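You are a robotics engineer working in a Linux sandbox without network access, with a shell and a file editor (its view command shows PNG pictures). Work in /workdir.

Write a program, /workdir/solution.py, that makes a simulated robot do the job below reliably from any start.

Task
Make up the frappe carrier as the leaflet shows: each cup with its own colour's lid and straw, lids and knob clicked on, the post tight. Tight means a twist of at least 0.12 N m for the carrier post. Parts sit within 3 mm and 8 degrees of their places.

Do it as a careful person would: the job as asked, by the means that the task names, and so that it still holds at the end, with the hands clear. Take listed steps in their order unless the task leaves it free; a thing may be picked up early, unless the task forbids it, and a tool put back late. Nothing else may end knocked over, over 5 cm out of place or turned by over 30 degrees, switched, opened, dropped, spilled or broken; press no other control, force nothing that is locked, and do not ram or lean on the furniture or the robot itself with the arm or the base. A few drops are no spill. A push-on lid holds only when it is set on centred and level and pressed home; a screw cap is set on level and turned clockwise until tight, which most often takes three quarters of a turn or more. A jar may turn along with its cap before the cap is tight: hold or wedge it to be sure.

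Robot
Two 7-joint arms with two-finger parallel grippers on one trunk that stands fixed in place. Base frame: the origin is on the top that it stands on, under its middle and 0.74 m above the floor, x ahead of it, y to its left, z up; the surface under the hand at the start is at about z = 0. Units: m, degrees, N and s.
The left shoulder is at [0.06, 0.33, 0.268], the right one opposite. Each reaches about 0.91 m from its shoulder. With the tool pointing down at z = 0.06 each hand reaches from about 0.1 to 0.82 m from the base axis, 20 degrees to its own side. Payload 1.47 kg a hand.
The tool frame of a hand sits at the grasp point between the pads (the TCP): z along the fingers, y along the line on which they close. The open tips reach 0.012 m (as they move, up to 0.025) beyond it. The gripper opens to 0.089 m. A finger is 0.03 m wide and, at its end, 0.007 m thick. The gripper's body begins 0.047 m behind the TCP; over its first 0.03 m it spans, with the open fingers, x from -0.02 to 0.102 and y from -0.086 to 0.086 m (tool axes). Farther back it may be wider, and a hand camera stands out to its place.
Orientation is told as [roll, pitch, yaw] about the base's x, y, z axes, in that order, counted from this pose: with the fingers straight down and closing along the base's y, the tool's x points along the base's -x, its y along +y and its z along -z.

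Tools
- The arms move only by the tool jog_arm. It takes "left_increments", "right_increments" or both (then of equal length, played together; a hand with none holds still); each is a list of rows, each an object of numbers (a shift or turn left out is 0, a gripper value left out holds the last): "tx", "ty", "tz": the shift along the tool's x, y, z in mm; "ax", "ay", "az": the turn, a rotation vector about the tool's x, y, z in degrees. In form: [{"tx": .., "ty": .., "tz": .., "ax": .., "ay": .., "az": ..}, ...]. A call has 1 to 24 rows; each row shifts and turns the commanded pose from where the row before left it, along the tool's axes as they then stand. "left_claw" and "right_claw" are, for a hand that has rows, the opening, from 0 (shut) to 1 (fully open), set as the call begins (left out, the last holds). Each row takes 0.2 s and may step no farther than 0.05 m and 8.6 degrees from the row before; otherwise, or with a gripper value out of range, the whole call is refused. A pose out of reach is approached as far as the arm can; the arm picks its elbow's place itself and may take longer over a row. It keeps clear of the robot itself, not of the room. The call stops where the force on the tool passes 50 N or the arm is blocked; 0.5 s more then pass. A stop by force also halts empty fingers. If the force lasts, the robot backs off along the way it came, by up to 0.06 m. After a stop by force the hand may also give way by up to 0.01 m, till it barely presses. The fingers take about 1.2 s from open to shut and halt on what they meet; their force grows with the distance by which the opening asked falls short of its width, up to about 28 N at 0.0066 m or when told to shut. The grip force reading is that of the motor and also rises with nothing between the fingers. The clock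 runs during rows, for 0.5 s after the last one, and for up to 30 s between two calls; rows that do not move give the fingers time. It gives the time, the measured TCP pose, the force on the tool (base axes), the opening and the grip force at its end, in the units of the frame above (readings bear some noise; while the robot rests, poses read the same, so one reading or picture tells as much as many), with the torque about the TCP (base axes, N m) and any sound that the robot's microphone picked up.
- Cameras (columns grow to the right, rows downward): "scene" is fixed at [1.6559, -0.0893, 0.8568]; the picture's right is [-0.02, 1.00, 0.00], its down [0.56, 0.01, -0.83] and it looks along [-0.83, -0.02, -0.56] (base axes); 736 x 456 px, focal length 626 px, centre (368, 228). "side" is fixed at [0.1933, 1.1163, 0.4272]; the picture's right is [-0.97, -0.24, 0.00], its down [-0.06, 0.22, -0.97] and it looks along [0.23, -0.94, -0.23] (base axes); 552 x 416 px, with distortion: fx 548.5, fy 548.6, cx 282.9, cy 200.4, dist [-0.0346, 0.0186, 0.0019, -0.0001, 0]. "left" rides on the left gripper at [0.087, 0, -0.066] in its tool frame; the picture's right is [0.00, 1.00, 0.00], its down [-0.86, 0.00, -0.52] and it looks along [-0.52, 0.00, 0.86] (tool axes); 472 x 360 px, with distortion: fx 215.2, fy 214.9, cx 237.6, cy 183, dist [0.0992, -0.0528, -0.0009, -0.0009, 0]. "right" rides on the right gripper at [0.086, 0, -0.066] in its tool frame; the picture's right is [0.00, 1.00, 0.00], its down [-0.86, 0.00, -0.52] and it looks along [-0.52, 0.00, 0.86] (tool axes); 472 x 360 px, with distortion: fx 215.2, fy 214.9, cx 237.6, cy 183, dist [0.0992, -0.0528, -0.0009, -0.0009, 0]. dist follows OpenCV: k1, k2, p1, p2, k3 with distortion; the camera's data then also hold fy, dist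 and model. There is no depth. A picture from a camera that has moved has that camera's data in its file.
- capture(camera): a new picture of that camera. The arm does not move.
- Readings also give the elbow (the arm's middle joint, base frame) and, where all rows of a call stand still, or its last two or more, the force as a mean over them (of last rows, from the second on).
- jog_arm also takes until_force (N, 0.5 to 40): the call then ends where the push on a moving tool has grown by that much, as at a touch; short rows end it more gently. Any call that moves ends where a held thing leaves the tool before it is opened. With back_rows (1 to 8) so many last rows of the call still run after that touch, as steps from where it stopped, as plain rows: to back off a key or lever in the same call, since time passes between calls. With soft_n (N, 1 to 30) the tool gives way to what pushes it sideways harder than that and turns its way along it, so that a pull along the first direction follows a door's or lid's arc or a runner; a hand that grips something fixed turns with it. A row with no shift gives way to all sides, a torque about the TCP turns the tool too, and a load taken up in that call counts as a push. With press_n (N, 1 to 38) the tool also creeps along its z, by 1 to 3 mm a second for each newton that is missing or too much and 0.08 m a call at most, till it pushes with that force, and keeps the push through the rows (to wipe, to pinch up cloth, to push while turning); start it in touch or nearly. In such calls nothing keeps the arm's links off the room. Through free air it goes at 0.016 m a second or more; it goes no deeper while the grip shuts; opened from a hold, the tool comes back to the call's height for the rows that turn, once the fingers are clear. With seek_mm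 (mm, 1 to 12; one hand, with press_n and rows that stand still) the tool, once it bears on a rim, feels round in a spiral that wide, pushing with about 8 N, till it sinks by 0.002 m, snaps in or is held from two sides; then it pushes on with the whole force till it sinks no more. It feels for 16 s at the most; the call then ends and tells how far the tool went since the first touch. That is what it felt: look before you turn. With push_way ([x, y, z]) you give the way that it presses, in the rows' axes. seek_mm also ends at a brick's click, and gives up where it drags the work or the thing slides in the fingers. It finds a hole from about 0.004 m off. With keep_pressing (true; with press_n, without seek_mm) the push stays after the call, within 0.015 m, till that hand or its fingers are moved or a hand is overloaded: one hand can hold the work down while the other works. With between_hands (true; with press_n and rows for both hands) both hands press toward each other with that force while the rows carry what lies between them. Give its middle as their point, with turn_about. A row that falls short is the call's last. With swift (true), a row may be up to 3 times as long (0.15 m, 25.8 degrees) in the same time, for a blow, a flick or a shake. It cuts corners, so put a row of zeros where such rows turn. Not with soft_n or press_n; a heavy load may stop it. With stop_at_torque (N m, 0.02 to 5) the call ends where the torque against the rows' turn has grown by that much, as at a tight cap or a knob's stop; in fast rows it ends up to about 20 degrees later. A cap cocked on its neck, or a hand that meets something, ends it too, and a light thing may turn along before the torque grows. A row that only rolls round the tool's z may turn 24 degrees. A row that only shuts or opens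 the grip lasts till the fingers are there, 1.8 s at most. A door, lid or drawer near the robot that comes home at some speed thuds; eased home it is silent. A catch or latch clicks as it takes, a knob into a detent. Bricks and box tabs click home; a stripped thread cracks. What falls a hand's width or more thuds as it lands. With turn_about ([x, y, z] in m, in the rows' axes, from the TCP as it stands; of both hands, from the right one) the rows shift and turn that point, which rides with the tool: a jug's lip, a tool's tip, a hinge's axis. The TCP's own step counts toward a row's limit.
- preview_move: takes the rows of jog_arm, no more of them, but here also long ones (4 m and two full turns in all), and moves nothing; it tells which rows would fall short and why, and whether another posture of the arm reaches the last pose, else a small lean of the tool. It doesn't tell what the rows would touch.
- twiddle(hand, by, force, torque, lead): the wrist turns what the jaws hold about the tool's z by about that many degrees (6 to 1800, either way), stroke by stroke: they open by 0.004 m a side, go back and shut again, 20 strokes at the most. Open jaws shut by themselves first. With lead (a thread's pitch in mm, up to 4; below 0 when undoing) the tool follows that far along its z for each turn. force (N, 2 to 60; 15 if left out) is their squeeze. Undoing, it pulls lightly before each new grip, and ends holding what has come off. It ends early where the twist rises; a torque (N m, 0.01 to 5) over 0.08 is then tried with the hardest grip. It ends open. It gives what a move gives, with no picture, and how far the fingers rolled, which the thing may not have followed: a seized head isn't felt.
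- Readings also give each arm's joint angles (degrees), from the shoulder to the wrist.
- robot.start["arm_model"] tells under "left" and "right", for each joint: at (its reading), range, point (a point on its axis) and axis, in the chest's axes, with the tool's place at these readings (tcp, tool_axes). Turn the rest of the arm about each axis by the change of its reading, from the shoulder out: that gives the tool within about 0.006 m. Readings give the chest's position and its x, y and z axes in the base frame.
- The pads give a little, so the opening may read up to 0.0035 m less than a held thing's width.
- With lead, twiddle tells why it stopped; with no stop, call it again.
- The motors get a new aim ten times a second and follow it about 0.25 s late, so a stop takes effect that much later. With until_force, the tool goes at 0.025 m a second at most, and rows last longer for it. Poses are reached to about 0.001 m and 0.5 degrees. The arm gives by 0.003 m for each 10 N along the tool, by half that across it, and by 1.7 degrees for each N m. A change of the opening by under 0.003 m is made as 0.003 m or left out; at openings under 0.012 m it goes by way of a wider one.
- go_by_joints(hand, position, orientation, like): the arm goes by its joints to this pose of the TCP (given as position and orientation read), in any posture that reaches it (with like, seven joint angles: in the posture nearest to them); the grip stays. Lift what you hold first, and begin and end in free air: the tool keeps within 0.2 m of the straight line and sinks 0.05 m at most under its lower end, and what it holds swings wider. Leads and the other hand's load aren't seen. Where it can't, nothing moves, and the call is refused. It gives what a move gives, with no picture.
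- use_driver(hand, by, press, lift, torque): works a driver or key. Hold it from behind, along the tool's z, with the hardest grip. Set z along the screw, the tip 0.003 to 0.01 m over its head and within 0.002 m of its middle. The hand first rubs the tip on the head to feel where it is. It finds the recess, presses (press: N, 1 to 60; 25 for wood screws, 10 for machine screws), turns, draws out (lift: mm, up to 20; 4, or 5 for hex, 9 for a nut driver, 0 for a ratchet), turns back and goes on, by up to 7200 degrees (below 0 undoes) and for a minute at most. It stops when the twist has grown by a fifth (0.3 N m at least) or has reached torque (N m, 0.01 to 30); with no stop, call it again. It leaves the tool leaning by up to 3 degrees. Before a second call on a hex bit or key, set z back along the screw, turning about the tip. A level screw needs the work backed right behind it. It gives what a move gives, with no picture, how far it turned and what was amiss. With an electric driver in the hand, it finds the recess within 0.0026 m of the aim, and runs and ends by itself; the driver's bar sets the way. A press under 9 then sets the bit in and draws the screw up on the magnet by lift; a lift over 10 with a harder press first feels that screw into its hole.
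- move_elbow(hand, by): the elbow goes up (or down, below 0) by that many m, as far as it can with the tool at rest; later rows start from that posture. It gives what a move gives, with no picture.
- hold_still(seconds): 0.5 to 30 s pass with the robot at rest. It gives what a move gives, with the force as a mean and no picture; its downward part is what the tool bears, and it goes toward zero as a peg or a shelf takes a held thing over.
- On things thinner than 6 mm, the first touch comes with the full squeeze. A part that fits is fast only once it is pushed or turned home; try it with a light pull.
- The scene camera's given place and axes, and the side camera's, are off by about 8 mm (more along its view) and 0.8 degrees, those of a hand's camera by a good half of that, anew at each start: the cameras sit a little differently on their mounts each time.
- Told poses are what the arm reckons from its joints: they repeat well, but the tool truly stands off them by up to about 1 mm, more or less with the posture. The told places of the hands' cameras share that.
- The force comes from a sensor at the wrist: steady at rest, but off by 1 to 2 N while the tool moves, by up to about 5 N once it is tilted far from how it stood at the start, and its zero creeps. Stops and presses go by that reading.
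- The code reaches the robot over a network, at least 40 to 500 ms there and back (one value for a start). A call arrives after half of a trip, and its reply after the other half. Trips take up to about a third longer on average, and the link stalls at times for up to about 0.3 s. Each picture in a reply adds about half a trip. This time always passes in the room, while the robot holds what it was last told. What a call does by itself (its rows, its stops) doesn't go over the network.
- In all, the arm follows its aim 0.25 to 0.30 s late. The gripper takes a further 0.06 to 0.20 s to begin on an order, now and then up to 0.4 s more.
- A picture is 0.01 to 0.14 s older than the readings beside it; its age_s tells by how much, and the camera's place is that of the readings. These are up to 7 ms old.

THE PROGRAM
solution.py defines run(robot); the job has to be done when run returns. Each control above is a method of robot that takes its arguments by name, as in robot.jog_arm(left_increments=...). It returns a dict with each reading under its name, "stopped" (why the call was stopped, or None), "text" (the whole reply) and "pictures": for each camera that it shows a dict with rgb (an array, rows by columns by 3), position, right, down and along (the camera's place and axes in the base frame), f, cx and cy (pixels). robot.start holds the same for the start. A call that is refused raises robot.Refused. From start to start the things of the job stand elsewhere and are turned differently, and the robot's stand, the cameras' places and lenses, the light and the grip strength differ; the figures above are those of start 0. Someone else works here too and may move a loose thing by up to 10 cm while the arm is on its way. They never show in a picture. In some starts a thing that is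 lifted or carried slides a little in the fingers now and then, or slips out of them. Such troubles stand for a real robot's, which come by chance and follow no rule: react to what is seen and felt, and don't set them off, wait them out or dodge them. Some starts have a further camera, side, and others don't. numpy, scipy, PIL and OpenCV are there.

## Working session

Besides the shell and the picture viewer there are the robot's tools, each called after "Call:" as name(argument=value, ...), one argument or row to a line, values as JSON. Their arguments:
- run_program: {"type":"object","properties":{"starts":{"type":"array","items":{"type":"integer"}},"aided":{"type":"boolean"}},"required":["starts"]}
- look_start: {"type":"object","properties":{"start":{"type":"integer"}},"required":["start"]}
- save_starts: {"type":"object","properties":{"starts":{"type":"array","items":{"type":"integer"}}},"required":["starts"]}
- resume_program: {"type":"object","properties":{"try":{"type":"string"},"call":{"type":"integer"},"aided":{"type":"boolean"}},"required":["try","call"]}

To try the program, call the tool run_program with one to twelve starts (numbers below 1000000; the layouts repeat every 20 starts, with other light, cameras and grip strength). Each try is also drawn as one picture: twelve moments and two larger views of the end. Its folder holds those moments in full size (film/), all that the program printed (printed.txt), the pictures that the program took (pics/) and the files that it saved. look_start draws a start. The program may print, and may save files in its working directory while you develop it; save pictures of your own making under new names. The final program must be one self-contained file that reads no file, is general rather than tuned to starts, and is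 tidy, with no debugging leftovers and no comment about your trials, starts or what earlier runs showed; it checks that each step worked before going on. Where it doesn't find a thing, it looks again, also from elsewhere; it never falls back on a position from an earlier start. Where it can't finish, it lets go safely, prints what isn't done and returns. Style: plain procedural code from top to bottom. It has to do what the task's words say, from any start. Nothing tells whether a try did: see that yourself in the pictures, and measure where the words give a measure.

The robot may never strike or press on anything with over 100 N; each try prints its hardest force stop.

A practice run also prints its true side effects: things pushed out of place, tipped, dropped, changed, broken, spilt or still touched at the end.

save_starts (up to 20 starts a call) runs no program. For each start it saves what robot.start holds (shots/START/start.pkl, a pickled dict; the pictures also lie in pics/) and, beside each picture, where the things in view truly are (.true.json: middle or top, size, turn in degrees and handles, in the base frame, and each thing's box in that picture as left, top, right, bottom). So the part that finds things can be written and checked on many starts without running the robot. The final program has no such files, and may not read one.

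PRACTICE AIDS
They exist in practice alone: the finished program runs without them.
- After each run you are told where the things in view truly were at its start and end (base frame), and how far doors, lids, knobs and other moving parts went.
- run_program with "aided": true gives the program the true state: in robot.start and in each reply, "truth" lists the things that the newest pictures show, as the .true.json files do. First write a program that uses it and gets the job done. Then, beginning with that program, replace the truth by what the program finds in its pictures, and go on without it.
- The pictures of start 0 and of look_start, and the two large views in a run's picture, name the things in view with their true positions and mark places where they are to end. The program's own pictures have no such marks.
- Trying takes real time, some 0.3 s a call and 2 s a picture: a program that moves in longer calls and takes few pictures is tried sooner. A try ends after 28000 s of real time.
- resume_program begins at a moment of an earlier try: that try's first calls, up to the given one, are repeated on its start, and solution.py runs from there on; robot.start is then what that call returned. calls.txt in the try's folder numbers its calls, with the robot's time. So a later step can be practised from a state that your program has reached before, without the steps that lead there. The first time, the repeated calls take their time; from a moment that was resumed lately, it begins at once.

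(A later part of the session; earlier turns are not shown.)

```bash
cd /workdir && wc -l src/*.py && sed -n 1,270p src/e_job.py
```

```text
  275 src/a_kit.py
  343 src/b_see.py
  356 src/c_arm.py
  345 src/d_look.py
  547 src/e_job.py
 1866 total


# ---------------------------------------------------------------- taking and putting

def seat_of(thing):
    """The part that this one is set on; None if that is the carrier."""
    below = {'knob': 'post', 'lid': thing['colour'] + ' cup', 'straw': thing['colour'] + ' lid'}
    return things[below[thing['kind']]] if thing['kind'] in below else None


def goal(thing):
    """Where the part's foot belongs, and how far above that it begins to go in."""
    kind, below = thing['kind'], seat_of(thing)
    if kind == 'post':
        return on_carrier(0, 0, SLABS['carrier'][2]), 0.011
    if kind == 'knob':
        return below['p'] + 0.15 * below['a'], 0.012
    if kind == 'lid':
        return below['p'] + (size(below)[1] - LID_OVERLAP) * below['a'], LID_OVERLAP
    if kind == 'straw':
        top = below['p'] + size(below)[1] * below['a']
        return np.r_[top[:2], WELL_FLOOR + FLOOR], top[2] - WELL_FLOOR - FLOOR
    well = thing['well'] if kind == 'pot' else {**CUP_WELLS, **TIN_WELLS}[thing['colour']]
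    return on_carrier(*well, WELL_FLOOR), SLABS['carrier'][2] - WELL_FLOOR


def proper_holds(kind):
    """Holds square across a part: its foot and axis in tool axes, its width, a cost, and whether it can go in so."""
    leans = [sign * lean for lean in (0, 10, 20, 30, 45, 60, 75, 90, 110, 120, 135, 150, 165, 180) for sign in (1, -1)][1:-1]
    for (rank, (height, width, depth)), lean in itertools.product(enumerate(GRIPS[kind]), leans):
        axis = -np.array([np.sin(np.radians(lean)), 0, np.cos(np.radians(lean))])
        fitting = rank < 2 and abs(lean) <= LEANS[kind]
        for aside in (0, 0.008, -0.008) if rank < 2 or abs(lean) > 90 else (0,):
            cost = abs(lean) / 100 * fitting + 0.25 * rank + 0.3 * (aside != 0) + 3 * (kind == 'post' and (lean, aside) != (0, 0))
            yield [aside, 0, finger_reach(width) - depth] - height * axis, axis, width, cost, fitting


def makeshift_holds(kind):
    """The same for shallow holds, holds askew and holds from end to end, which only get a part out of a tight spot."""
    slants = [(skew, lean) for skew in (0, 20, -20) for lean in range(0, 360, 20)]
    slants += [(skew, lean) for skew in (70, -70) for lean in range(0, 360, 90)] + [(90, 0), (-90, 0)]
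    for (skew, lean), aside, depth in itertools.product(np.radians(slants), (0, 0.008, -0.008), (0.006, 0.002)):
        axis = np.array([np.cos(skew) * np.sin(lean), np.sin(skew), np.cos(skew) * np.cos(lean)])
        foot = [aside, 0, -depth] - axis * SHAPES[kind][-1, 1] / 2
        points = (foot + rings(piece_rims(kind, 0.004), axis, 24)).reshape(-1, 3)
        sides = np.percentile(points[(np.abs(points[:, 0]) < 0.015) & (points[:, 2] < 0.001), 1], [0, 100])
        width = np.ceil(np.ptp(sides) / 0.002) * 0.002
        if width < FULL_GAP - 0.007:
            yield foot + [0, -sides.mean(), finger_reach(width)], axis, width, MAKESHIFT + abs(np.sin(2 * skew)) + 30 * abs(aside) - 200 * (depth - 0.006), False


@functools.lru_cache(None)
def holds(kind):
    """All holds that leave room for the part in the hand: foot, axis, width, opening, cost and whether it can go in so."""
    ways, (radii, heights) = [], SHAPES[kind][1:-1].T
    for foot, axis, width, cost, fitting in itertools.chain(proper_holds(kind), makeshift_holds(kind)):
        points = np.vstack(hand_points(round(width, 3))) - foot
        along = points @ axis
        room = np.linalg.norm(points - along[:, None] * axis, axis=1) - np.interp(along - 0.001 * (cost < MAKESHIFT), heights, radii, -1, -1)
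        if room.min() > -0.0015:
            ways += [(foot, axis, width, min(width + 0.014, FULL_GAP), cost, fitting), (foot, axis, width, width + 0.007, cost + 1, fitting)]
    return [np.array(column) for column in zip(*ways)]


def hold_costs(thing, p, a, maps, wanted=True):
    """For each way to hold the part at this pose: the cost of the best tool pose, and that pose."""
    feet, axes, _, gaps, _, _ = holds(thing['kind'])
    places, turns = tool_poses(p, a, feet, axes)
    costs = np.full(len(places), np.inf)
    for gap in np.unique(gaps[np.broadcast_to(wanted, len(gaps))]):
        chosen = np.repeat(wanted & (gaps == gap), 24)
        costs[chosen] = pose_costs(places[chosen], turns[chosen], gap, maps)
    best = np.arange(len(feet)) * 24 + costs.reshape(-1, 24).argmin(1)
    return costs[best], places[best], turns[best]


def free_spots(thing, maps):
    """A few level, open spots within easy reach where the part can be set down, the best first."""
    spots = table_spots(0.02, 0)
    near, far = (spots[:, None] + radius * level(np.arange(12) * np.pi / 6)[:, :2] for radius in (0.05, 0.09))
    floor = height_map(thing)
    costs = np.linalg.norm(spots - thing['p'][:2], axis=1) + 4 * np.clip(0.12 - on_top(spots), 0, 1)
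    costs += 0.4 * (height_at(maps[48], near).max(1) > 0.009) + 0.4 * np.mean(height_at(maps[48], far) > 0.009, 1)
    costs += 0.3 * (np.ptp(height_at(floor, far), axis=1) > 0) * (size(thing)[1] > 0.09)
    for hand in {state['hand'], 'right'}:
        costs += 4 * np.clip(np.abs(np.linalg.norm(spots - shoulder(hand)[:2], axis=1) - 0.47) - 0.12, 0, 1)
    costs[(height_at(maps[48], spots[None])[0] > 0.009) | (np.ptp(height_at(floor, near), axis=1) > 0)] = np.inf
    chosen = []
    while np.isfinite(costs.min()) and len(chosen) < 3:
        chosen.append(spots[np.argmin(costs)])
        costs[np.linalg.norm(spots - chosen[-1], axis=1) < 0.09] = np.inf
    return chosen


def leaning(degrees, headings):
    return np.cos(np.radians(degrees)) * UP + np.sin(np.radians(degrees)) * level(headings)


def resting_poses(thing, maps):
    """How the part can be left at the free spots: its foot and axis as it is let go, and the tilt that it settles at."""
    spots, floor, stops = free_spots(thing, maps), relief(thing), []
    for (lean, settled), spot in itertools.product(RELEASES[thing['kind']], spots):
        toward_arm = np.arctan2(*(shoulder()[:2] - spot)[::-1])
        axes = leaning(lean, toward_arm + np.radians([0, 60, -60, 120, -120, 180] if lean % 180 else [0]))
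        flat = np.full_like(floor, height_at(floor, spot[None, None])[0, 0])
        feet, hemmed_in = (rest(thing, np.tile(spot, (len(axes), 1)), axes, heights) for heights in (flat, maps[20]))
        stops += [(feet[i], axes[i], settled) for i in np.flatnonzero(hemmed_in[:, 2] < feet[:, 2] + 0.001)]
    return stops


def plan(thing):
    """How to take a part: the tool's pose, the part's width, the opening, and where to leave it if it can't go straight in.

    Only the right hand puts a part in, and only the one that is due; else it is just moved. None if there is no way.
    """
    maps, final = obstacles(thing), state['hand'] == 'right' and thing is state['due']
    _, _, widths, gaps, own, fitting = holds(thing['kind'])
    for wanted in (fitting & (gaps > widths + 0.01), own < MAKESHIFT):
        onward = own + (hold_costs(thing, goal(thing)[0], UP, maps, fitting & wanted)[0] if final else np.inf)
        here, places, turns = hold_costs(thing, thing['p'], thing['a'], maps, wanted)
        if np.isfinite((here + onward).min()):
            break
    if np.isinf(here.min()):
        here, places, turns = hold_costs(thing, thing['p'], thing['a'], {**maps, 8: maps[4]})
    stops, known, remaining = [None] * len(own), {}, {}
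    indirect = np.isfinite(here.min()) and np.isinf((here + onward).min())
    for n, stop in 3 * list(enumerate(resting_poses(thing, maps))) if indirect else []:  # Each round allows for one more stop.
        if n not in known:
            known[n] = hold_costs(thing, *stop[:2], maps, (own < MAKESHIFT) | np.isfinite(here))[0]
        rest_of_way = remaining.get(stop[2], np.inf)
        if abs(tilt(stop[1]) - stop[2]) < 1:
            rest_of_way = (known[n] + onward).min() if final else 0
            remaining[stop[2]] = min(remaining.get(stop[2], np.inf), rest_of_way)
        for i in np.flatnonzero(own + known[n] + rest_of_way < onward):
            onward[i], stops[i] = own[i] + known[n][i] + rest_of_way, stop
        if np.isfinite((here + onward).min()):
            break
    best = np.argmin(here + onward)
    return (places[best], turns[best], widths[best], gaps[best], stops[best]) if np.isfinite((here + onward)[best]) else None


def plan_with(hand, thing):
    working, state['hand'] = state['hand'], hand
    way = plan(thing)
    state['hand'] = working
    return way


def change_to(hand):
    """Parks the working hand and brings in the other one."""
    if hand != state['hand']:
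        go_ready()
        park()
        state['hand'] = hand
        go_by_joints(*ready_pose())
    if not state['mount'][hand].any():
        calibrate([])


def in_the_way(thing):
    """A part that can be moved and that keeps the right hand from this one or from its place; None if there is none.

    If that part is in its place, it has to be put back before this one is due again.
    """
    def distance(other):
        return min(np.linalg.norm((middle(other) - point)[:2]) for point in (middle(thing), goal(thing)[0])[:2 - other['placed']])

    loose = [other for other in parts() if other is not thing and not is_fast(other) and (other['kind'] != 'straw' or tilt(other['a']) > 10)]
    for other in sorted(sorted(loose, key=distance)[:4], key=lambda other: other['placed']):
        p, other['p'] = other['p'], None
        state['due'] = None if other['placed'] else thing
        helps = plan_with('right', thing)
        other['p'] = p
        if helps and plan_with('right', other):
            return other
    return None


def choose_hand(thing):
    """Changes over to a hand that can take the part, the right one if it can, and returns its plan; None if neither can."""
    for hand in ('right', 'left'):
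        way = plan_with(hand, thing)
        if way:
            change_to(hand)
            return way
    return None


def hover(thing):
    """Brings the open hand over a part that it has in sight; returns where to grip it, and where to set it down first."""
    for attempt in range(6):
        if thing['p'] is None or doubtful(thing, 0.62 if attempt else 0.5) and not study(thing):
            seek(thing)
        way = choose_hand(thing)
        if not way:
            other = thing is state['due'] and in_the_way(thing)
            if not other:
                seek(thing)
                raise RuntimeError(f"there is no way to take the {thing['name']}")
            set_down(other, take(other))
            continue
        place, turn, thing['width'], thing['gap'], stop = way
        untwist()
        travel(place + sidestep(turn) + 0.06 * UP, turn, thing['gap'])
        before = thing['p'], thing['a']
        if locate(thing):
            twist = turned(np.cross(before[1], thing['a']))
            return thing['p'] + twist @ (place - before[0]), twist @ turn, stop
    raise RuntimeError(f"the {thing['name']} can't be made out")


def grip(thing, place, turn):
    """Comes down on a part and shuts the fingers; tells what went wrong, if anything did."""
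    follow([(place + sidestep(turn) + 0.055 * UP, turn)])
    follow([(place + share * (sidestep(turn) + 0.025 * UP), turn) for share in (1, 0.48)], step=0.005, until_force=5)
    if reading('position')[2] < place[2] + 0.016:
        follow([(place, turn)], step=0.003, until_force=5)
    if reading('position')[2] > place[2] + 0.003:
        return f"the fingers met something on their way to the {thing['name']}"
    set_gap(0)
    if not 0.5 * thing['width'] < reading('finger_gap') + 0.001 < thing['width'] + 0.005:
        return f"the fingers did not close on the {thing['name']}"
    planned, now = (np.array([thing['p'] - p, thing['a']]) @ axes for p, axes in ((place, turn), tool_pose()))
    foot, axis = np.where([0, 1, 0], planned, now)  # The fingers centre it.
    thing['held'] = foot, unit(axis)
    if thing['kind'] != 'straw' and measure_grip(thing, look(), lifted=False) < 0.3:  # The pads would shade a straw's end.
        thing['held'] = None
        return f"what the fingers held doesn't look like the {thing['name']}"
    return None


def ease_out(thing):
    """Shifts the gripped part out from under the rims of what stands beside it, which it would catch on its way up."""
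    shifts, points = spots_round(np.zeros(2), 0.012, 0.002), slices(thing).reshape(-1, 3)
    caught = height_at(obstacles()[4], points[:, :2] + shifts[:, None]) > points[:, 2] + 0.035
    shift = shifts[np.argmin(caught.sum(1) + 100 * np.linalg.norm(shifts, axis=1))]
    if np.linalg.norm(shift) > 0.001:
        place, turn = tool_pose()
        follow([(place + np.r_[shift, 0.003], turn)], step=0.002, until_force=3)


def take(thing):
    """Grips a part and lifts it off; returns where it has to be set down first, if anywhere."""
    place, turn, stop = hover(thing)
    thing.update(moved=state['count'], placed=False, faint=False)
    trouble = grip(thing, place, turn)
    if trouble:
        thing.update(score=0, moved=state['count'])
        state['barred'].append((state['hand'], place, turn, 0.7))
        let_go(thing)
        raise RuntimeError(trouble)
    if thing['kind'] in ('post', 'straw') and tilt(thing['a']) < 20:
        expect(rise(0.04, step=0.008))
    else:
        ease_out(load())
    return stop


def aim(thing, p, a):
    """The tool's pose, nearest to its present one, that puts the held part's foot at p and its axis along a."""
    turn = tool_pose()[1]
    axis = np.cross(turn @ thing['held'][1], a)
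    turn = turned(unit(axis) * np.arcsin(min(1, np.linalg.norm(axis)))) @ turn
    return p - turn @ thing['held'][0], turn


def carry(thing, p, a, height):
    """Takes the held part to this height over a pose, with the hand turned so that it can come down; False if it can't."""
    places, turns = tool_poses(p, a, *(np.array([value]) for value in thing['held']))
    costs = pose_costs(places + 0.003 * UP, turns, thing['gap'], obstacles())
```

```bash
cd /workdir && sed -n '271,700p' src/e_job.py
```

```text
    costs += 0.05 * (1 - turns[:, :, 0] @ tool_pose()[1][:, 0])
    if np.isfinite(costs.min()):
        place, turn = places[np.argmin(costs)] + height * UP, turns[np.argmin(costs)]
        if np.linalg.norm(place - reading('position')) > 0.012 or np.trace(turn.T @ tool_pose()[1]) < 2.99:
            travel(place + 0.025 * UP, turn)
        if follow([(place, turn)], step=0.005, until_force=5):  # It hangs lower than was thought.
            expect(rise(0.012, step=0.004))
    return np.isfinite(costs.min())


def let_go(thing):
    """Opens the fingers and takes the hand up from the part."""
    load()
    thing['held'], thing['moved'] = None, state['count']
    set_gap(thing['gap'])
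    place, turn = tool_pose()
    expect(follow([(place + sidestep(turn) + height * UP, turn) for height in (0.025, 0.06)], step=0.0125))


def lay_flat(lid):
    """Swings a lid that stands on its rim down about that point, so that it swivels between the pads."""
    (place, turn), pivot = tool_pose(), load()['p'] + GRIPS['lid'][2][0] * lid['a']
    edge, hinge = lid['p'] + rings(SHAPES['lid'], lid['a'])[1, 0], unit(np.cross(lid['a'], UP))
    poses = []
    for share in np.linspace(0.05, 1, 16):
        arm = turned(hinge * np.radians(tilt(lid['a']) - 25) * share) @ (pivot - edge)
        back = turned(-0.4 * share * swing(turn, place)[:3])
        poses.append((edge + arm + back @ (place - pivot) - 0.0015 * UP, back @ turn))
    follow(poses, until_force=22)


def set_down(thing, stop=None):
    """Leaves the held part at a free spot; a little above it if the fingers reach lower than the part."""
    for short, (p, a, settled) in itertools.product((0, 0.015), ([stop] if stop else []) + resting_poses(thing, obstacles())):
        if carry(thing, p + short * UP, a, 0.025):
            measure_grip(thing, look())
            follow([aim(thing, p + (short + 0.012) * UP, a)], step=0.005, until_force=4)
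            follow([aim(thing, p - 0.005 * UP, a)], step=0.0015, until_force=2.5)
            if tilt(a) > settled + 60:
                lay_flat(thing)
            let_go(thing)
            axis = leaning(settled, np.arctan2(a[1], a[0]))
            thing.update(p=rest(thing, middle(thing)[None, :2], axis[None], relief(thing))[0], a=axis, last=p)
            return
    raise RuntimeError(f"there is no free spot for the {thing['name']}")


def line_up(thing):
    """Brings the held part right over its seat, going by pictures of both; False if the grip doesn't allow it."""
    clear = {'lid': 0.035, 'knob': 0.035, 'straw': 0.085}.get(thing['kind'], 0.014)
    for _ in range(5):
        p, depth = goal(thing)
        if tilt(-thing['held'][1]) > LEANS[thing['kind']] or not carry(thing, p, UP, depth + clear):
            return False
        if thing['kind'] == 'straw':  # Its foot would not show against the lid.
            follow([aim(thing, thing['p'] + 0.018 * unit(sight_line(thing['p']) * [1, 1, 0]), UP)], step=0.006, until_force=4)
        view, expected = look(), thing['p']
        held = measure_grip(thing, view)
        measure_carrier([view])
        if seat_of(thing):
            fit(seat_of(thing), [view], (0.0015, 0.0015, 1e-4, 1e-4, 1e-4, 1e-4))
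        if held > 0.3 and np.linalg.norm(goal(thing)[0] - p) + np.linalg.norm(thing['p'] - expected) < 0.005 and tilt(thing['a']) < 4:
            return True
    return False


def feel_for_seat(thing):
    """Dips the held part where its seat most likely is, until it goes in; returns that place, or None.

    Each touch rules out the places near it, and on a chamfer its height tells how far off the seat is.
    """
    (p, depth), (play, chamfer), side = goal(thing), SEATS[thing['kind']], tool_pose()[1][:, 1]
    grid = np.mgrid[-0.008:0.008:65j, -0.008:0.008:65j].transpose(1, 2, 0)
    seats = p + grid @ [np.cross(side, UP), side]
    belief, levels, above = (1 + np.sum((grid / (0.0016, 0.0009)) ** 2, 2)) ** -2, [], depth
    for _ in range(14):
        fits = 0.02 + np.exp(-0.5 * len(levels) * np.var(levels, 0) / 0.0003 ** 2) if levels else 1
        spot = seats.reshape(-1, 3)[np.argmax(cv2.GaussianBlur(belief * fits, (0, 0), play / 0.0004))]
        for height, step in ((0.008, 0.005), (0.003, 0.002)):
            follow([aim(thing, spot + (max(above, depth) + height) * UP, UP)], step=step, until_force=4)
        follow([aim(thing, spot + (depth - 0.008) * UP, UP)], step=0.0012, until_force=3)
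        above = load()['p'][2] - p[2]
        if above < depth + (0.004 if thing['kind'] == 'lid' else -0.004):
            return spot
        if above > depth + 0.012:
            break
        if not chamfer and not levels:  # The foot lies nearer or farther on the line of sight than was thought.
            sight = sight_line(thing['p'])
            seats = seats + (above - depth) * sight * [1, 1, 0] / min(sight[2], -0.5)
        misses = np.linalg.norm((seats - thing['p'])[..., :2], axis=2)
        belief = belief * (1 - 0.98 * np.exp(-(misses / play) ** 4))
        levels.append(above - np.minimum(misses, play + chamfer) * (chamfer > 0))
    return None


def lower(thing):
    """Lets the held part down into its seat; tells whether it went far enough."""
    spot = feel_for_seat(thing)
    if spot is None:
        return False
    if thing['kind'] != 'straw' or not follow([aim(thing, spot + 0.008 * UP, UP)], step=0.005, until_force=4):
        follow([aim(thing, spot - 0.004 * UP, UP)], step=0.0012, until_force=3)
    return load()['p'][2] - spot[2] < {'lid': 0.012, 'straw': 0.06}.get(thing['kind'], 0.007)


def press():
    """Pushes down, harder each time, until a click is heard; tells whether one was."""
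    for force in (13, 20, 28, 36):
        if not state['clicked']:
            rise(-0.006 - 0.0006 * force, step=0.0012, until_force=force)
    rise(min(0.012, max(0, reading('contact_force')[2]) * 0.0003), step=0.003)
    return state['clicked']


def press_knob(knob):
    """Pushes the knob home with the shut fingers: it takes more than the pads can hold it against."""
    turn = upright_tool(swing(*tool_pose()[::-1])[3])
    touch = knob['p'] + (size(knob)[1] + finger_reach(0)) * UP
    expect(follow([(touch + 0.03 * UP, turn)], step=0.01, claw=0))
    set_gap(0)
    follow([(touch - 0.005 * UP, turn)], step=0.002, until_force=3)
    home = press()
    expect(rise(0.06, step=0.012, claw=knob['gap']))
    return home


def tighten(post):
    """Screws the held post down until the wrist feels it tight; the fingers end open."""
    load()
    post['held'] = None
    for turn in (1000, 120, 120, 120, 120, 120, 120):
        if 'torque asked' in str(call('twiddle', hand=state['hand'], by=turn, lead=1.25, torque=0.17)['stopped']):
            return True
    return False


def measure_seat(thing, views):
    """Measures a part that was let go at its goal; tells how well it fits there."""
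    measure_carrier(views[-1:])
    p = goal(thing)[0]
    thing['p'], thing['a'] = p, UP
    fit(thing, views, (0.003, 0.003, 0.001, 0.01, 0.01, 0.01), (4, 3, 2, 1.5))
    if np.linalg.norm(thing['p'] - p) > 0.004 or tilt(thing['a']) > 5 or thing['kind'] in ('post', 'knob'):
        thing['p'], thing['a'] = p, UP
    return match(thing, views)[0]


def sits(thing):
    """Looks whether a part stands in its place; where a picture leaves a doubt, from more sides."""
    views, thing['placed'] = [look()], True
    while measure_seat(thing, views) < PLAIN[thing['kind']]:
        if len(views) == 3:
            thing.update(score=match(thing, views)[0], placed=False)
            return not has_moved(thing, views, 0.12, 0.45) and thing['score'] > 0.6 * PLAIN[thing['kind']]
        views.append(look_at(middle(thing), 0.22, views))
    return True


def put_in(thing):
    """Puts the held part in its place and makes it fast; False if it has to be gripped anew first."""
    kind = thing['kind']
    for _ in range(3):
        if not line_up(thing):
            return False
        state['clicked'] = False
        if lower(thing) and (kind != 'lid' or press()):
            break
        print(f"The {thing['name']} did not go in; trying again.")
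        expect(rise(goal(thing)[1] + 0.01, step=0.008))
    else:
        return False
    foot, axis = thing['held']
    in_line = tilt(-axis) < 4 and np.linalg.norm(np.cross(foot, axis)) < 0.004
    fast = kind == 'lid' or kind == 'post' and in_line and tighten(thing)
    let_go(thing)
    if fast or kind == 'knob' and press_knob(thing):
        thing['placed'] = True
        measure_seat(thing, [look()])
    elif kind not in ('post', 'knob'):
        thing['placed'] = sits(thing)
    return True


def recover():
    """After a mishap: frees the hand, keeping a part that it still holds, and looks for one that fell."""
    thing = load()
    call('hold_still', seconds=1)
    if not thing:
        set_gap(reading('finger_gap') + 0.012)
        rise(np.clip(0.25 - reading('position')[2], 0.01, 0.07), step=0.012)
    elif reading('finger_gap') > 0.4 * thing['width']:
        rise(0.04, step=0.01)
    else:
        thing['held'], thing['moved'] = None, state['count']
        over_seat = thing is state['due'] and np.linalg.norm((thing['p'] - goal(thing)[0])[:2]) < 0.012
        rise(0.05, step=0.02, claw=thing['gap'])
        seated = over_seat and sits(thing)
        thing['placed'] = seated and thing['kind'] not in FASTENED
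        if not seated:
            seek(thing)


def give_up():
    """Leaves a part that the hand still holds at a free spot, or else on what is below it."""
    thing = load()
    try:
        if thing:
            set_down(thing)
    except TROUBLES:
        if load():
            rise(-reading('position')[2], step=0.005, until_force=3)
            let_go(thing)


def bring(thing):
    """Brings one part to its place, by way of free spots where the grip has to change."""
    mishap = False
    for _ in range(14):
        state['due'] = thing
        try:
            if mishap:
                mishap = False
                recover()
            else:
                stop = None if load() else take(thing)
                if stop or load() is not thing or state['hand'] == 'left':
                    set_down(load(), stop)
                elif not put_in(thing):
                    set_down(thing)
                    look_over()
        except TROUBLES as trouble:
            print(f"{thing['name']}: {trouble}")
            mishap = True
        if thing['placed'] or not mishap and next_part()['kind'] != thing['kind']:
            break
    give_up()


def next_part():
    """The part whose turn it is: of the first kind that isn't done, the one tried least. None if all are in place."""
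    waiting = [thing for kind in SHAPES for thing in things.values() if thing['kind'] == kind and not thing['placed']]
    return min((thing for thing in waiting if thing['kind'] == waiting[0]['kind']), key=lambda thing: thing['tries'], default=None)


def look_over():
    """Looks from three sides whether all that was put in is still in place; what was fastened can't be mended."""
    views = look_from_sides(on_carrier(0, 0, 0.06), 0.3, lowest=0.25)
    review(views)
    for thing in filter(is_fast, parts()):
        score, sight = match(thing, views)
        if sight > 1.5 and score < 0.1:
            thing.update(placed=False, tries=TRIES)


def run(robot):
    state.update(robot=robot, reply=robot.start, count=0, views=[], barred=[], fixtures=list(STAND), clicked=False,
                 mount={name: np.zeros(6) for name in ('left', 'right', 'scene')},
                 white={name: np.array([133.0, 122.0, 110.0]) for name in ('left', 'right', 'scene')})
    list_things()
    try:
        for state['hand'] in ('right', 'left'):
            rise(max(0, 0.4 - reading('position')[2]))
        park()
        state['hand'] = 'right'
        go_by_joints(*ready_pose())
        survey()
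        while next_part() and next_part()['tries'] < TRIES:
            thing = next_part()
            thing['tries'] += 1
            bring(thing)
            if not next_part():
                look_over()
        travel(*ready_pose())
    except TROUBLES as trouble:
        print(f'Stopping: {trouble}')
    missing = [thing['name'] for thing in things.values() if thing['kind'] in SHAPES and not thing['placed']]
    print('Not done: ' + ', '.join(missing) if missing else 'All parts are in place.')
```

```bash
cd /workdir && cat wrap.py && cat tmp/e4.py tmp/e5.py && cat tmp/lf.py tmp/el.py && cat L K
```

```text
# dev wrapper: runs the built program with logging (not part of the final program)
import os
os.environ['OMP_NUM_THREADS']=os.environ['OPENBLAS_NUM_THREADS']='1'
import copy,sys,time,pickle,traceback,types,builtins
sys.path.insert(0,'/workdir')
import numpy as np, cv2
cv2.setNumThreads(1)
import dev
def make(src):
    M=types.ModuleType('main'); open('built.py','w').write(src); exec(compile(src,'built.py','exec'),M.__dict__); return M
def run_logged(robot,src,entry=None,drop=0,MOST=1,CAP=2500):
    rng=np.random.default_rng()
    M=make(src); TX=open('texts.txt','w',buffering=1); SN=[]; M.log=lambda *a: log(*a); F=open('log.txt','w',buffering=1); D={'depth':0,'truth':[],'n':0,'t0':time.time(),'view':None}
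    def log(*a): print(f"{D['n']:4d} {M.state.get('reply',{}).get('clock',0):6.1f}"+' '*D['depth'],*a,file=F)
    def short(x):
        if isinstance(x,dict): return x.get('name') or 'v%s'%x.get('number')
        if isinstance(x,np.ndarray): return str(x.round(4).tolist()) if x.size<=3 else '..'
        if isinstance(x,(tuple,list)): return '('+','.join(short(y) for y in x[:4])+')'
        if isinstance(x,(float,np.floating)): return '%.4f'%x
        return str(x)
    class R:
        start=robot.start; Refused=robot.Refused
        def __getattr__(s,name):
            def f(**k):
                h=M.state.get('hand'); rows=k.get(str(h)+'_increments') or []; t=M.load() if rows else None
                if t and len(rows)>=6 and 'until_force' not in k and D.get('in_travel') and t.get('injected',0)<MOST and rng.random()<(drop.get(t['kind'],drop['else']) if drop else 0):
                    t['injected']=t.get('injected',0)+1; i=int(rng.integers(1,len(rows)-2))
                    robot.jog_arm(**{h+'_increments':rows[:i]})
                    robot.jog_arm(**{h+'_increments':rows[i:i+3],h+'_claw':min(1,(t['width']+0.012)/0.089)}); D['n']+=2
                    k={h+'_increments':[{}],h+'_claw':0}; log('INJECT',t['name'])
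                try: r=getattr(robot,name)(**k)
                finally: D['n']+=1
                if name=='capture': D['truth']=r.get('truth',[]) or []; return r
                TX.write('%d %s\n'%(D['n'],' | '.join(l for l in r['text'].split('\n') if not l.startswith(('left_','right_','chest','clock')))))
                h=M.state['hand']; rows=k.get(h+'_increments')
                log('>',name,len(rows) if rows else '',{a:round(b,2) for a,b in k.items() if isinstance(b,(int,float))} or '',r[h+'_position'],r[h+'_orientation'],'gap',r[h+'_finger_gap'],'F',r[h+'_contact_force'],'q',[round(x) for x in r[h+'_joint angles']],r.get('heard') or '',('STOP '+r['stopped']) if r['stopped'] else '')
                return r
            return f
    def err(t):
        if t['p'] is None or t['kind'] not in M.SHAPES: return ''
        q=dev.true_for(M,t,D['truth']) if D['truth'] else None
        o=f"p {t['p'].round(4)} tilt {M.tilt(t['a']):.1f}"
        if t.get('held'): o+=f" held {(t['held'][0]*1000).round(1)} {np.degrees(np.arctan2(-t['held'][1][0],-t['held'][1][2])):.1f}"
        return o+(f" ERR {((M.middle(t)-q['centre'])*1000).round(1)} true tilt {q['tilt']}" if q else '')
    def wrap(name,pic=False):
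        g=getattr(M,name)
        def f(*a,**k):
            if name not in QUIET: log(name,*[short(x) for x in a[:2]])
            if pic or name=='look_at': pre=copy.deepcopy((M.things,M.state['mount'],M.state['white'],M.state['fixtures']))
            D['depth']+=1; t0=time.process_time()
            try: r=g(*a,**k)
            finally: D['depth']-=1
            t=a[0] if a and isinstance(a[0],dict) and 'kind' in a[0] else None; extra=''
            if name=='look': D['view']=r; D['vn']=D['n']; D['k']=D.get('k',0)+1; return r
            if pic and D['view'] is not None and D['view']['tool']:
                v=D['view']; c=t or M.things['carrier']
                if c['p'] is not None: extra='m %.2f/%.1f v%d'%(*M.match(c,[v]),v['number'])
                if name=='measure_carrier': extra+=f" c {c['p'][:2].round(4)} {np.degrees(np.arctan2(c['a'][1],c['a'][0])):.2f}"
                SN.append(dict(what=name,name=c['name'],n=D['vn'],k=D['k'],number=v['number'],hand=v['hand'],tool=v['tool'],gap=v['gap'],pre=pre,truth=D['truth'])); pickle.dump(SN,open('snaps.pkl','wb'))
                cv2.imwrite('v%03d.jpg'%v['number'],dev.draw(M,v,M.things.values(),2),[1,88])
            log('=',name,short(r),t['name'] if t else '',err(t) if t else '',extra,'cpu %.1f'%(time.process_time()-t0) if time.process_time()-t0>2 else '')
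            if name=='survey':
                log('mount',{h:(m*1000).round(1).tolist() for h,m in M.state['mount'].items()},M.state['white'])
                try: D['truth']=D['all']
                except KeyError: pass
                for x in M.things.values(): log('  ',x['name'],'%.2f'%x.get('score',0),err(x) or short((x['p'],x['a'])))
            if name in('survey','bring') or name=='plan' and r is None:
                keep={k:v for k,v in M.state.items() if k not in('robot','views','reply')}
                pickle.dump((M.things,keep),open('state_%d.pkl'%D['n'],'wb'))
                if name=='bring': log('CHECKPOINT',D['n'],t['name'])
            return r
        setattr(M,name,f)
    QUIET={'look','adopt','measure_grip','measure_carrier','plan','measure_seat','sits','locate','find'}
    for n in 'survey seek take plan set_down line_up lower feel_for_seat press press_knob sits calibrate give_up tighten put_in recover bring adopt look look_at find look_over go_ready has_moved in_the_way grip'.split():
        if hasattr(M,n): wrap(n)
    for n in 'locate measure_grip measure_carrier measure_seat study'.split(): wrap(n,True)
    tr=M.travel
    def travel(*a,**k):
        D['in_travel']=1
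        try: return tr(*a,**k)
        finally: D['in_travel']=0
    M.travel=travel
    br=M.bring; tk=M.take
    class Abort(Exception): pass
    def take(t):
        if drop and (M.state['reply']['clock']-D['t_part']>480 or D['noway']>=2): raise Abort
        try: return tk(t)
        except RuntimeError as e:
            D['noway']+='no way' in str(e) or 'nowhere' in str(e); raise
    M.take=take
    def bring(t):
        D['t_part']=M.state['reply']['clock']; D['noway']=0; below=M.seat_of(t)
        if drop and D['t_part']>CAP: raise RuntimeError('dev time cap')
        try:
            if not(below and below.get('failed')): br(t)
        except Abort: pass
        except Exception:
            log(traceback.format_exc()); builtins.print(traceback.format_exc()[-400:])
            M.give_up()
        if not t['placed'] and drop:
            log('FAILED',t['name']); builtins.print('FAILED',t['name']); t['placed']=t['failed']=True
            if t['p'] is None: t['p'],t['a']=np.array([-0.2,0.7,0]),M.UP
    M.bring=bring
    if drop and drop.get('force'):
        names=['knob','milk pot 2','milk pot 4','sugar tin','coffee tin','red straw','red cup','blue lid']; pick=[rng.choice(names[:5]) if rng.random()<drop['force'] else None,rng.choice(names[1:]) if rng.random()<drop['force'] else None]
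        ch=M.choose_hand
        def choose_hand(t):
            if t['name']==pick[0]:
                w=M.plan_with('left',t)
                if w: log('FORCE left'); M.change_to('left'); D['forced']=t; return w
            if t['name']==pick[1] and t is M.state['due']: pick[1]=None; log('FORCE aside'); return None
            return ch(t)
        M.choose_hand=choose_hand; sd=M.set_down
        def set_down(t,*a):
            if t['name']==pick[0]: pick[0]=None
            return sd(t,*a)
        M.set_down=set_down
    rv=M.review
    def review(views,target=None):
        rv(views,target)
        if len(views)>1: log('REVIEW',' '.join('%s %.2f/%.1f'%(t['name'].replace('milk ',''),*M.match(t,views)) for t in M.parts() if t['placed'] and not t.get('failed')))
    M.review=review
    D['all']=robot.start.get('truth') or []
    def pr(*a):
        log('PRINT',*a)
        if not drop or 'slipped' not in a[0]: builtins.print(*a)
    M.print=pr
    try: (entry or (lambda M,r:M.run(r)))(M,R())
    except Exception: log(traceback.format_exc()); builtins.print(traceback.format_exc()[-600:])
    import resource; log('END cpu %.0f real %.0f rss %.0f'%(time.process_time(),time.time()-D['t0'],resource.getrusage(0).ru_maxrss/1000))
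drop=0.5
drop={'lid':0.3,'straw':0.35,'else':0.08,'force':0.35}
import re,glob,sys
for f in sorted(glob.glob('/workdir/runs/01[2-9]_start*/log.txt')+glob.glob('/workdir/runs/02*_start*/log.txt')):
    if len(sys.argv)>1 and not any(a in f for a in sys.argv[1:]): continue
    L=open(f).read().split('\n')
    for i,l in enumerate(L):
        if re.search(r' set_down \w+ lid \(',l):
            name=re.search(r'set_down (\w+ lid)',l).group(1)
            g=[x for x in L[i:i+40] if '= measure_grip' in x][:1]
            rel=[x for x in L[i:i+40] if "'claw'" in x][:1]
            j=next((k for k in range(i+5,len(L)) if '= measure_grip' in L[k] and name in L[k] and k>i+25),None)
            if not g: continue
            m=re.search(r'p \[(.*?)\] tilt ([\d.]+) held \[(.*?)\] (\S+)',g[0])
            m2=re.search(r'p \[(.*?)\] tilt ([\d.]+)',L[j]) if j else None
            r=re.search(r'\] (\[.*?\]) gap',rel[0]) if rel else None
            print(f.split('/')[-2],l.split()[0],name,'rel',m.group(1).split()[2],m.group(2),'hold',m.group(4),r and r.group(1),'->',m2 and m2.group(2))
import re,glob,sys
from dev import *
M=load()
class R: pass
rows=[]
for d in sorted(glob.glob('/workdir/runs/01[2-9]_start*')+glob.glob('/workdir/runs/02*_start*')):
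    if len(sys.argv)>1 and not any(a in d for a in sys.argv[1:]): continue
    run=d.split('/')[-1]
    try: load_state(M,run,0)
    except Exception as e: continue
    r=R(); r.start=pickle.load(open(sorted(glob.glob('/workdir/shots/*/start.pkl'))[0],'rb')); M.state['robot']=r; M.state['hand']='right'
    L=M.things['leaflet']; g=np.mgrid[-0.21:0.21:15j,0:0.297:10j].reshape(2,-1)
    P=L['p']+M.on_leaflet(g[0],g[1])@M.frame(L).T
    for l in open(d+'/log.txt'):
        m=re.search(r'> (\w+) +(\d*) .*?\[(.*?)\] \[(.*?)\] gap.* q \[(.*?)\](.*)',l)
        if not m: continue
        q=np.array(eval(m.group(5)),float); pos=np.array(eval(m.group(3))); o=eval(m.group(4))
        pl,turn,pts,ax=M.chain(q[None])
        if np.linalg.norm(pl[0]-pos)>0.04: continue
        J=pts[0]; seg=np.vstack([J[a]+(J[b]-J[a])*np.linspace(0,1,10)[:,None] for a,b in((1,3),(3,5))])
        dist=np.linalg.norm(seg[:,None]-P,axis=2).min()
        rows.append((dist,run,l.split()[0],m.group(1),m.group(2),round(float(M.tilt(-turn[0][:,2]))),q.astype(int).tolist(),pos.round(2).tolist(),m.group(6)[:60]))
rows.sort(); print(len(rows))
seen=set()
for r in rows[:400]:
    k=(r[1],int(r[2])//15)
    if k in seen: continue
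    seen.add(k); print('%.3f'%r[0],*r[1:])
    if len(seen)>32: break
#!/bin/bash
# L run from to : compact log
awk -v a=${2:-0} -v b=${3:-99999} '$1+0>=a && $1+0<=b' /workdir/runs/$1/log.txt | grep -v "= adopt\|= find" | sed -e 's/(right hand)//; s/; the commanded.*//; s/the force on the tool //; s/changed by as much as was asked/touch/; s/stopped in //; s/right_claw/claw/; s/jog_arm/j/; s/until_force/uf/; s/true tilt/tt/; s/, /,/g; s/  */ /g; s/ q \[[^]]*\]//' | cut -c1-${W:-190}
#!/bin/bash
# K run from to : only results
W=400 ./L $1 $2 $3 | grep -v "look_at\|> j\|> move\|> go_by\| = measure_carrier\|= recover\|= line_up\|= put_in\|= seek\|= give_up\|^[0-9 .]*\(study\|take\|recover\|line_up\|put_in\|lower\|feel_for_seat\|seek\|give_up\) \?[a-z 0-9]*$\|= take None\|= lower\|= set_down" | sed -e 's/ cpu .*//; s/^ *\([0-9]*\) [0-9.]* /\1 /; s/milk //g; s/\(0\.[0-9][0-9][0-9]\)[0-9]/\1/g; s/measure_/m_/; s/ \]/]/g; s/\[ /[/g' | cut -c1-${W:-170}
```

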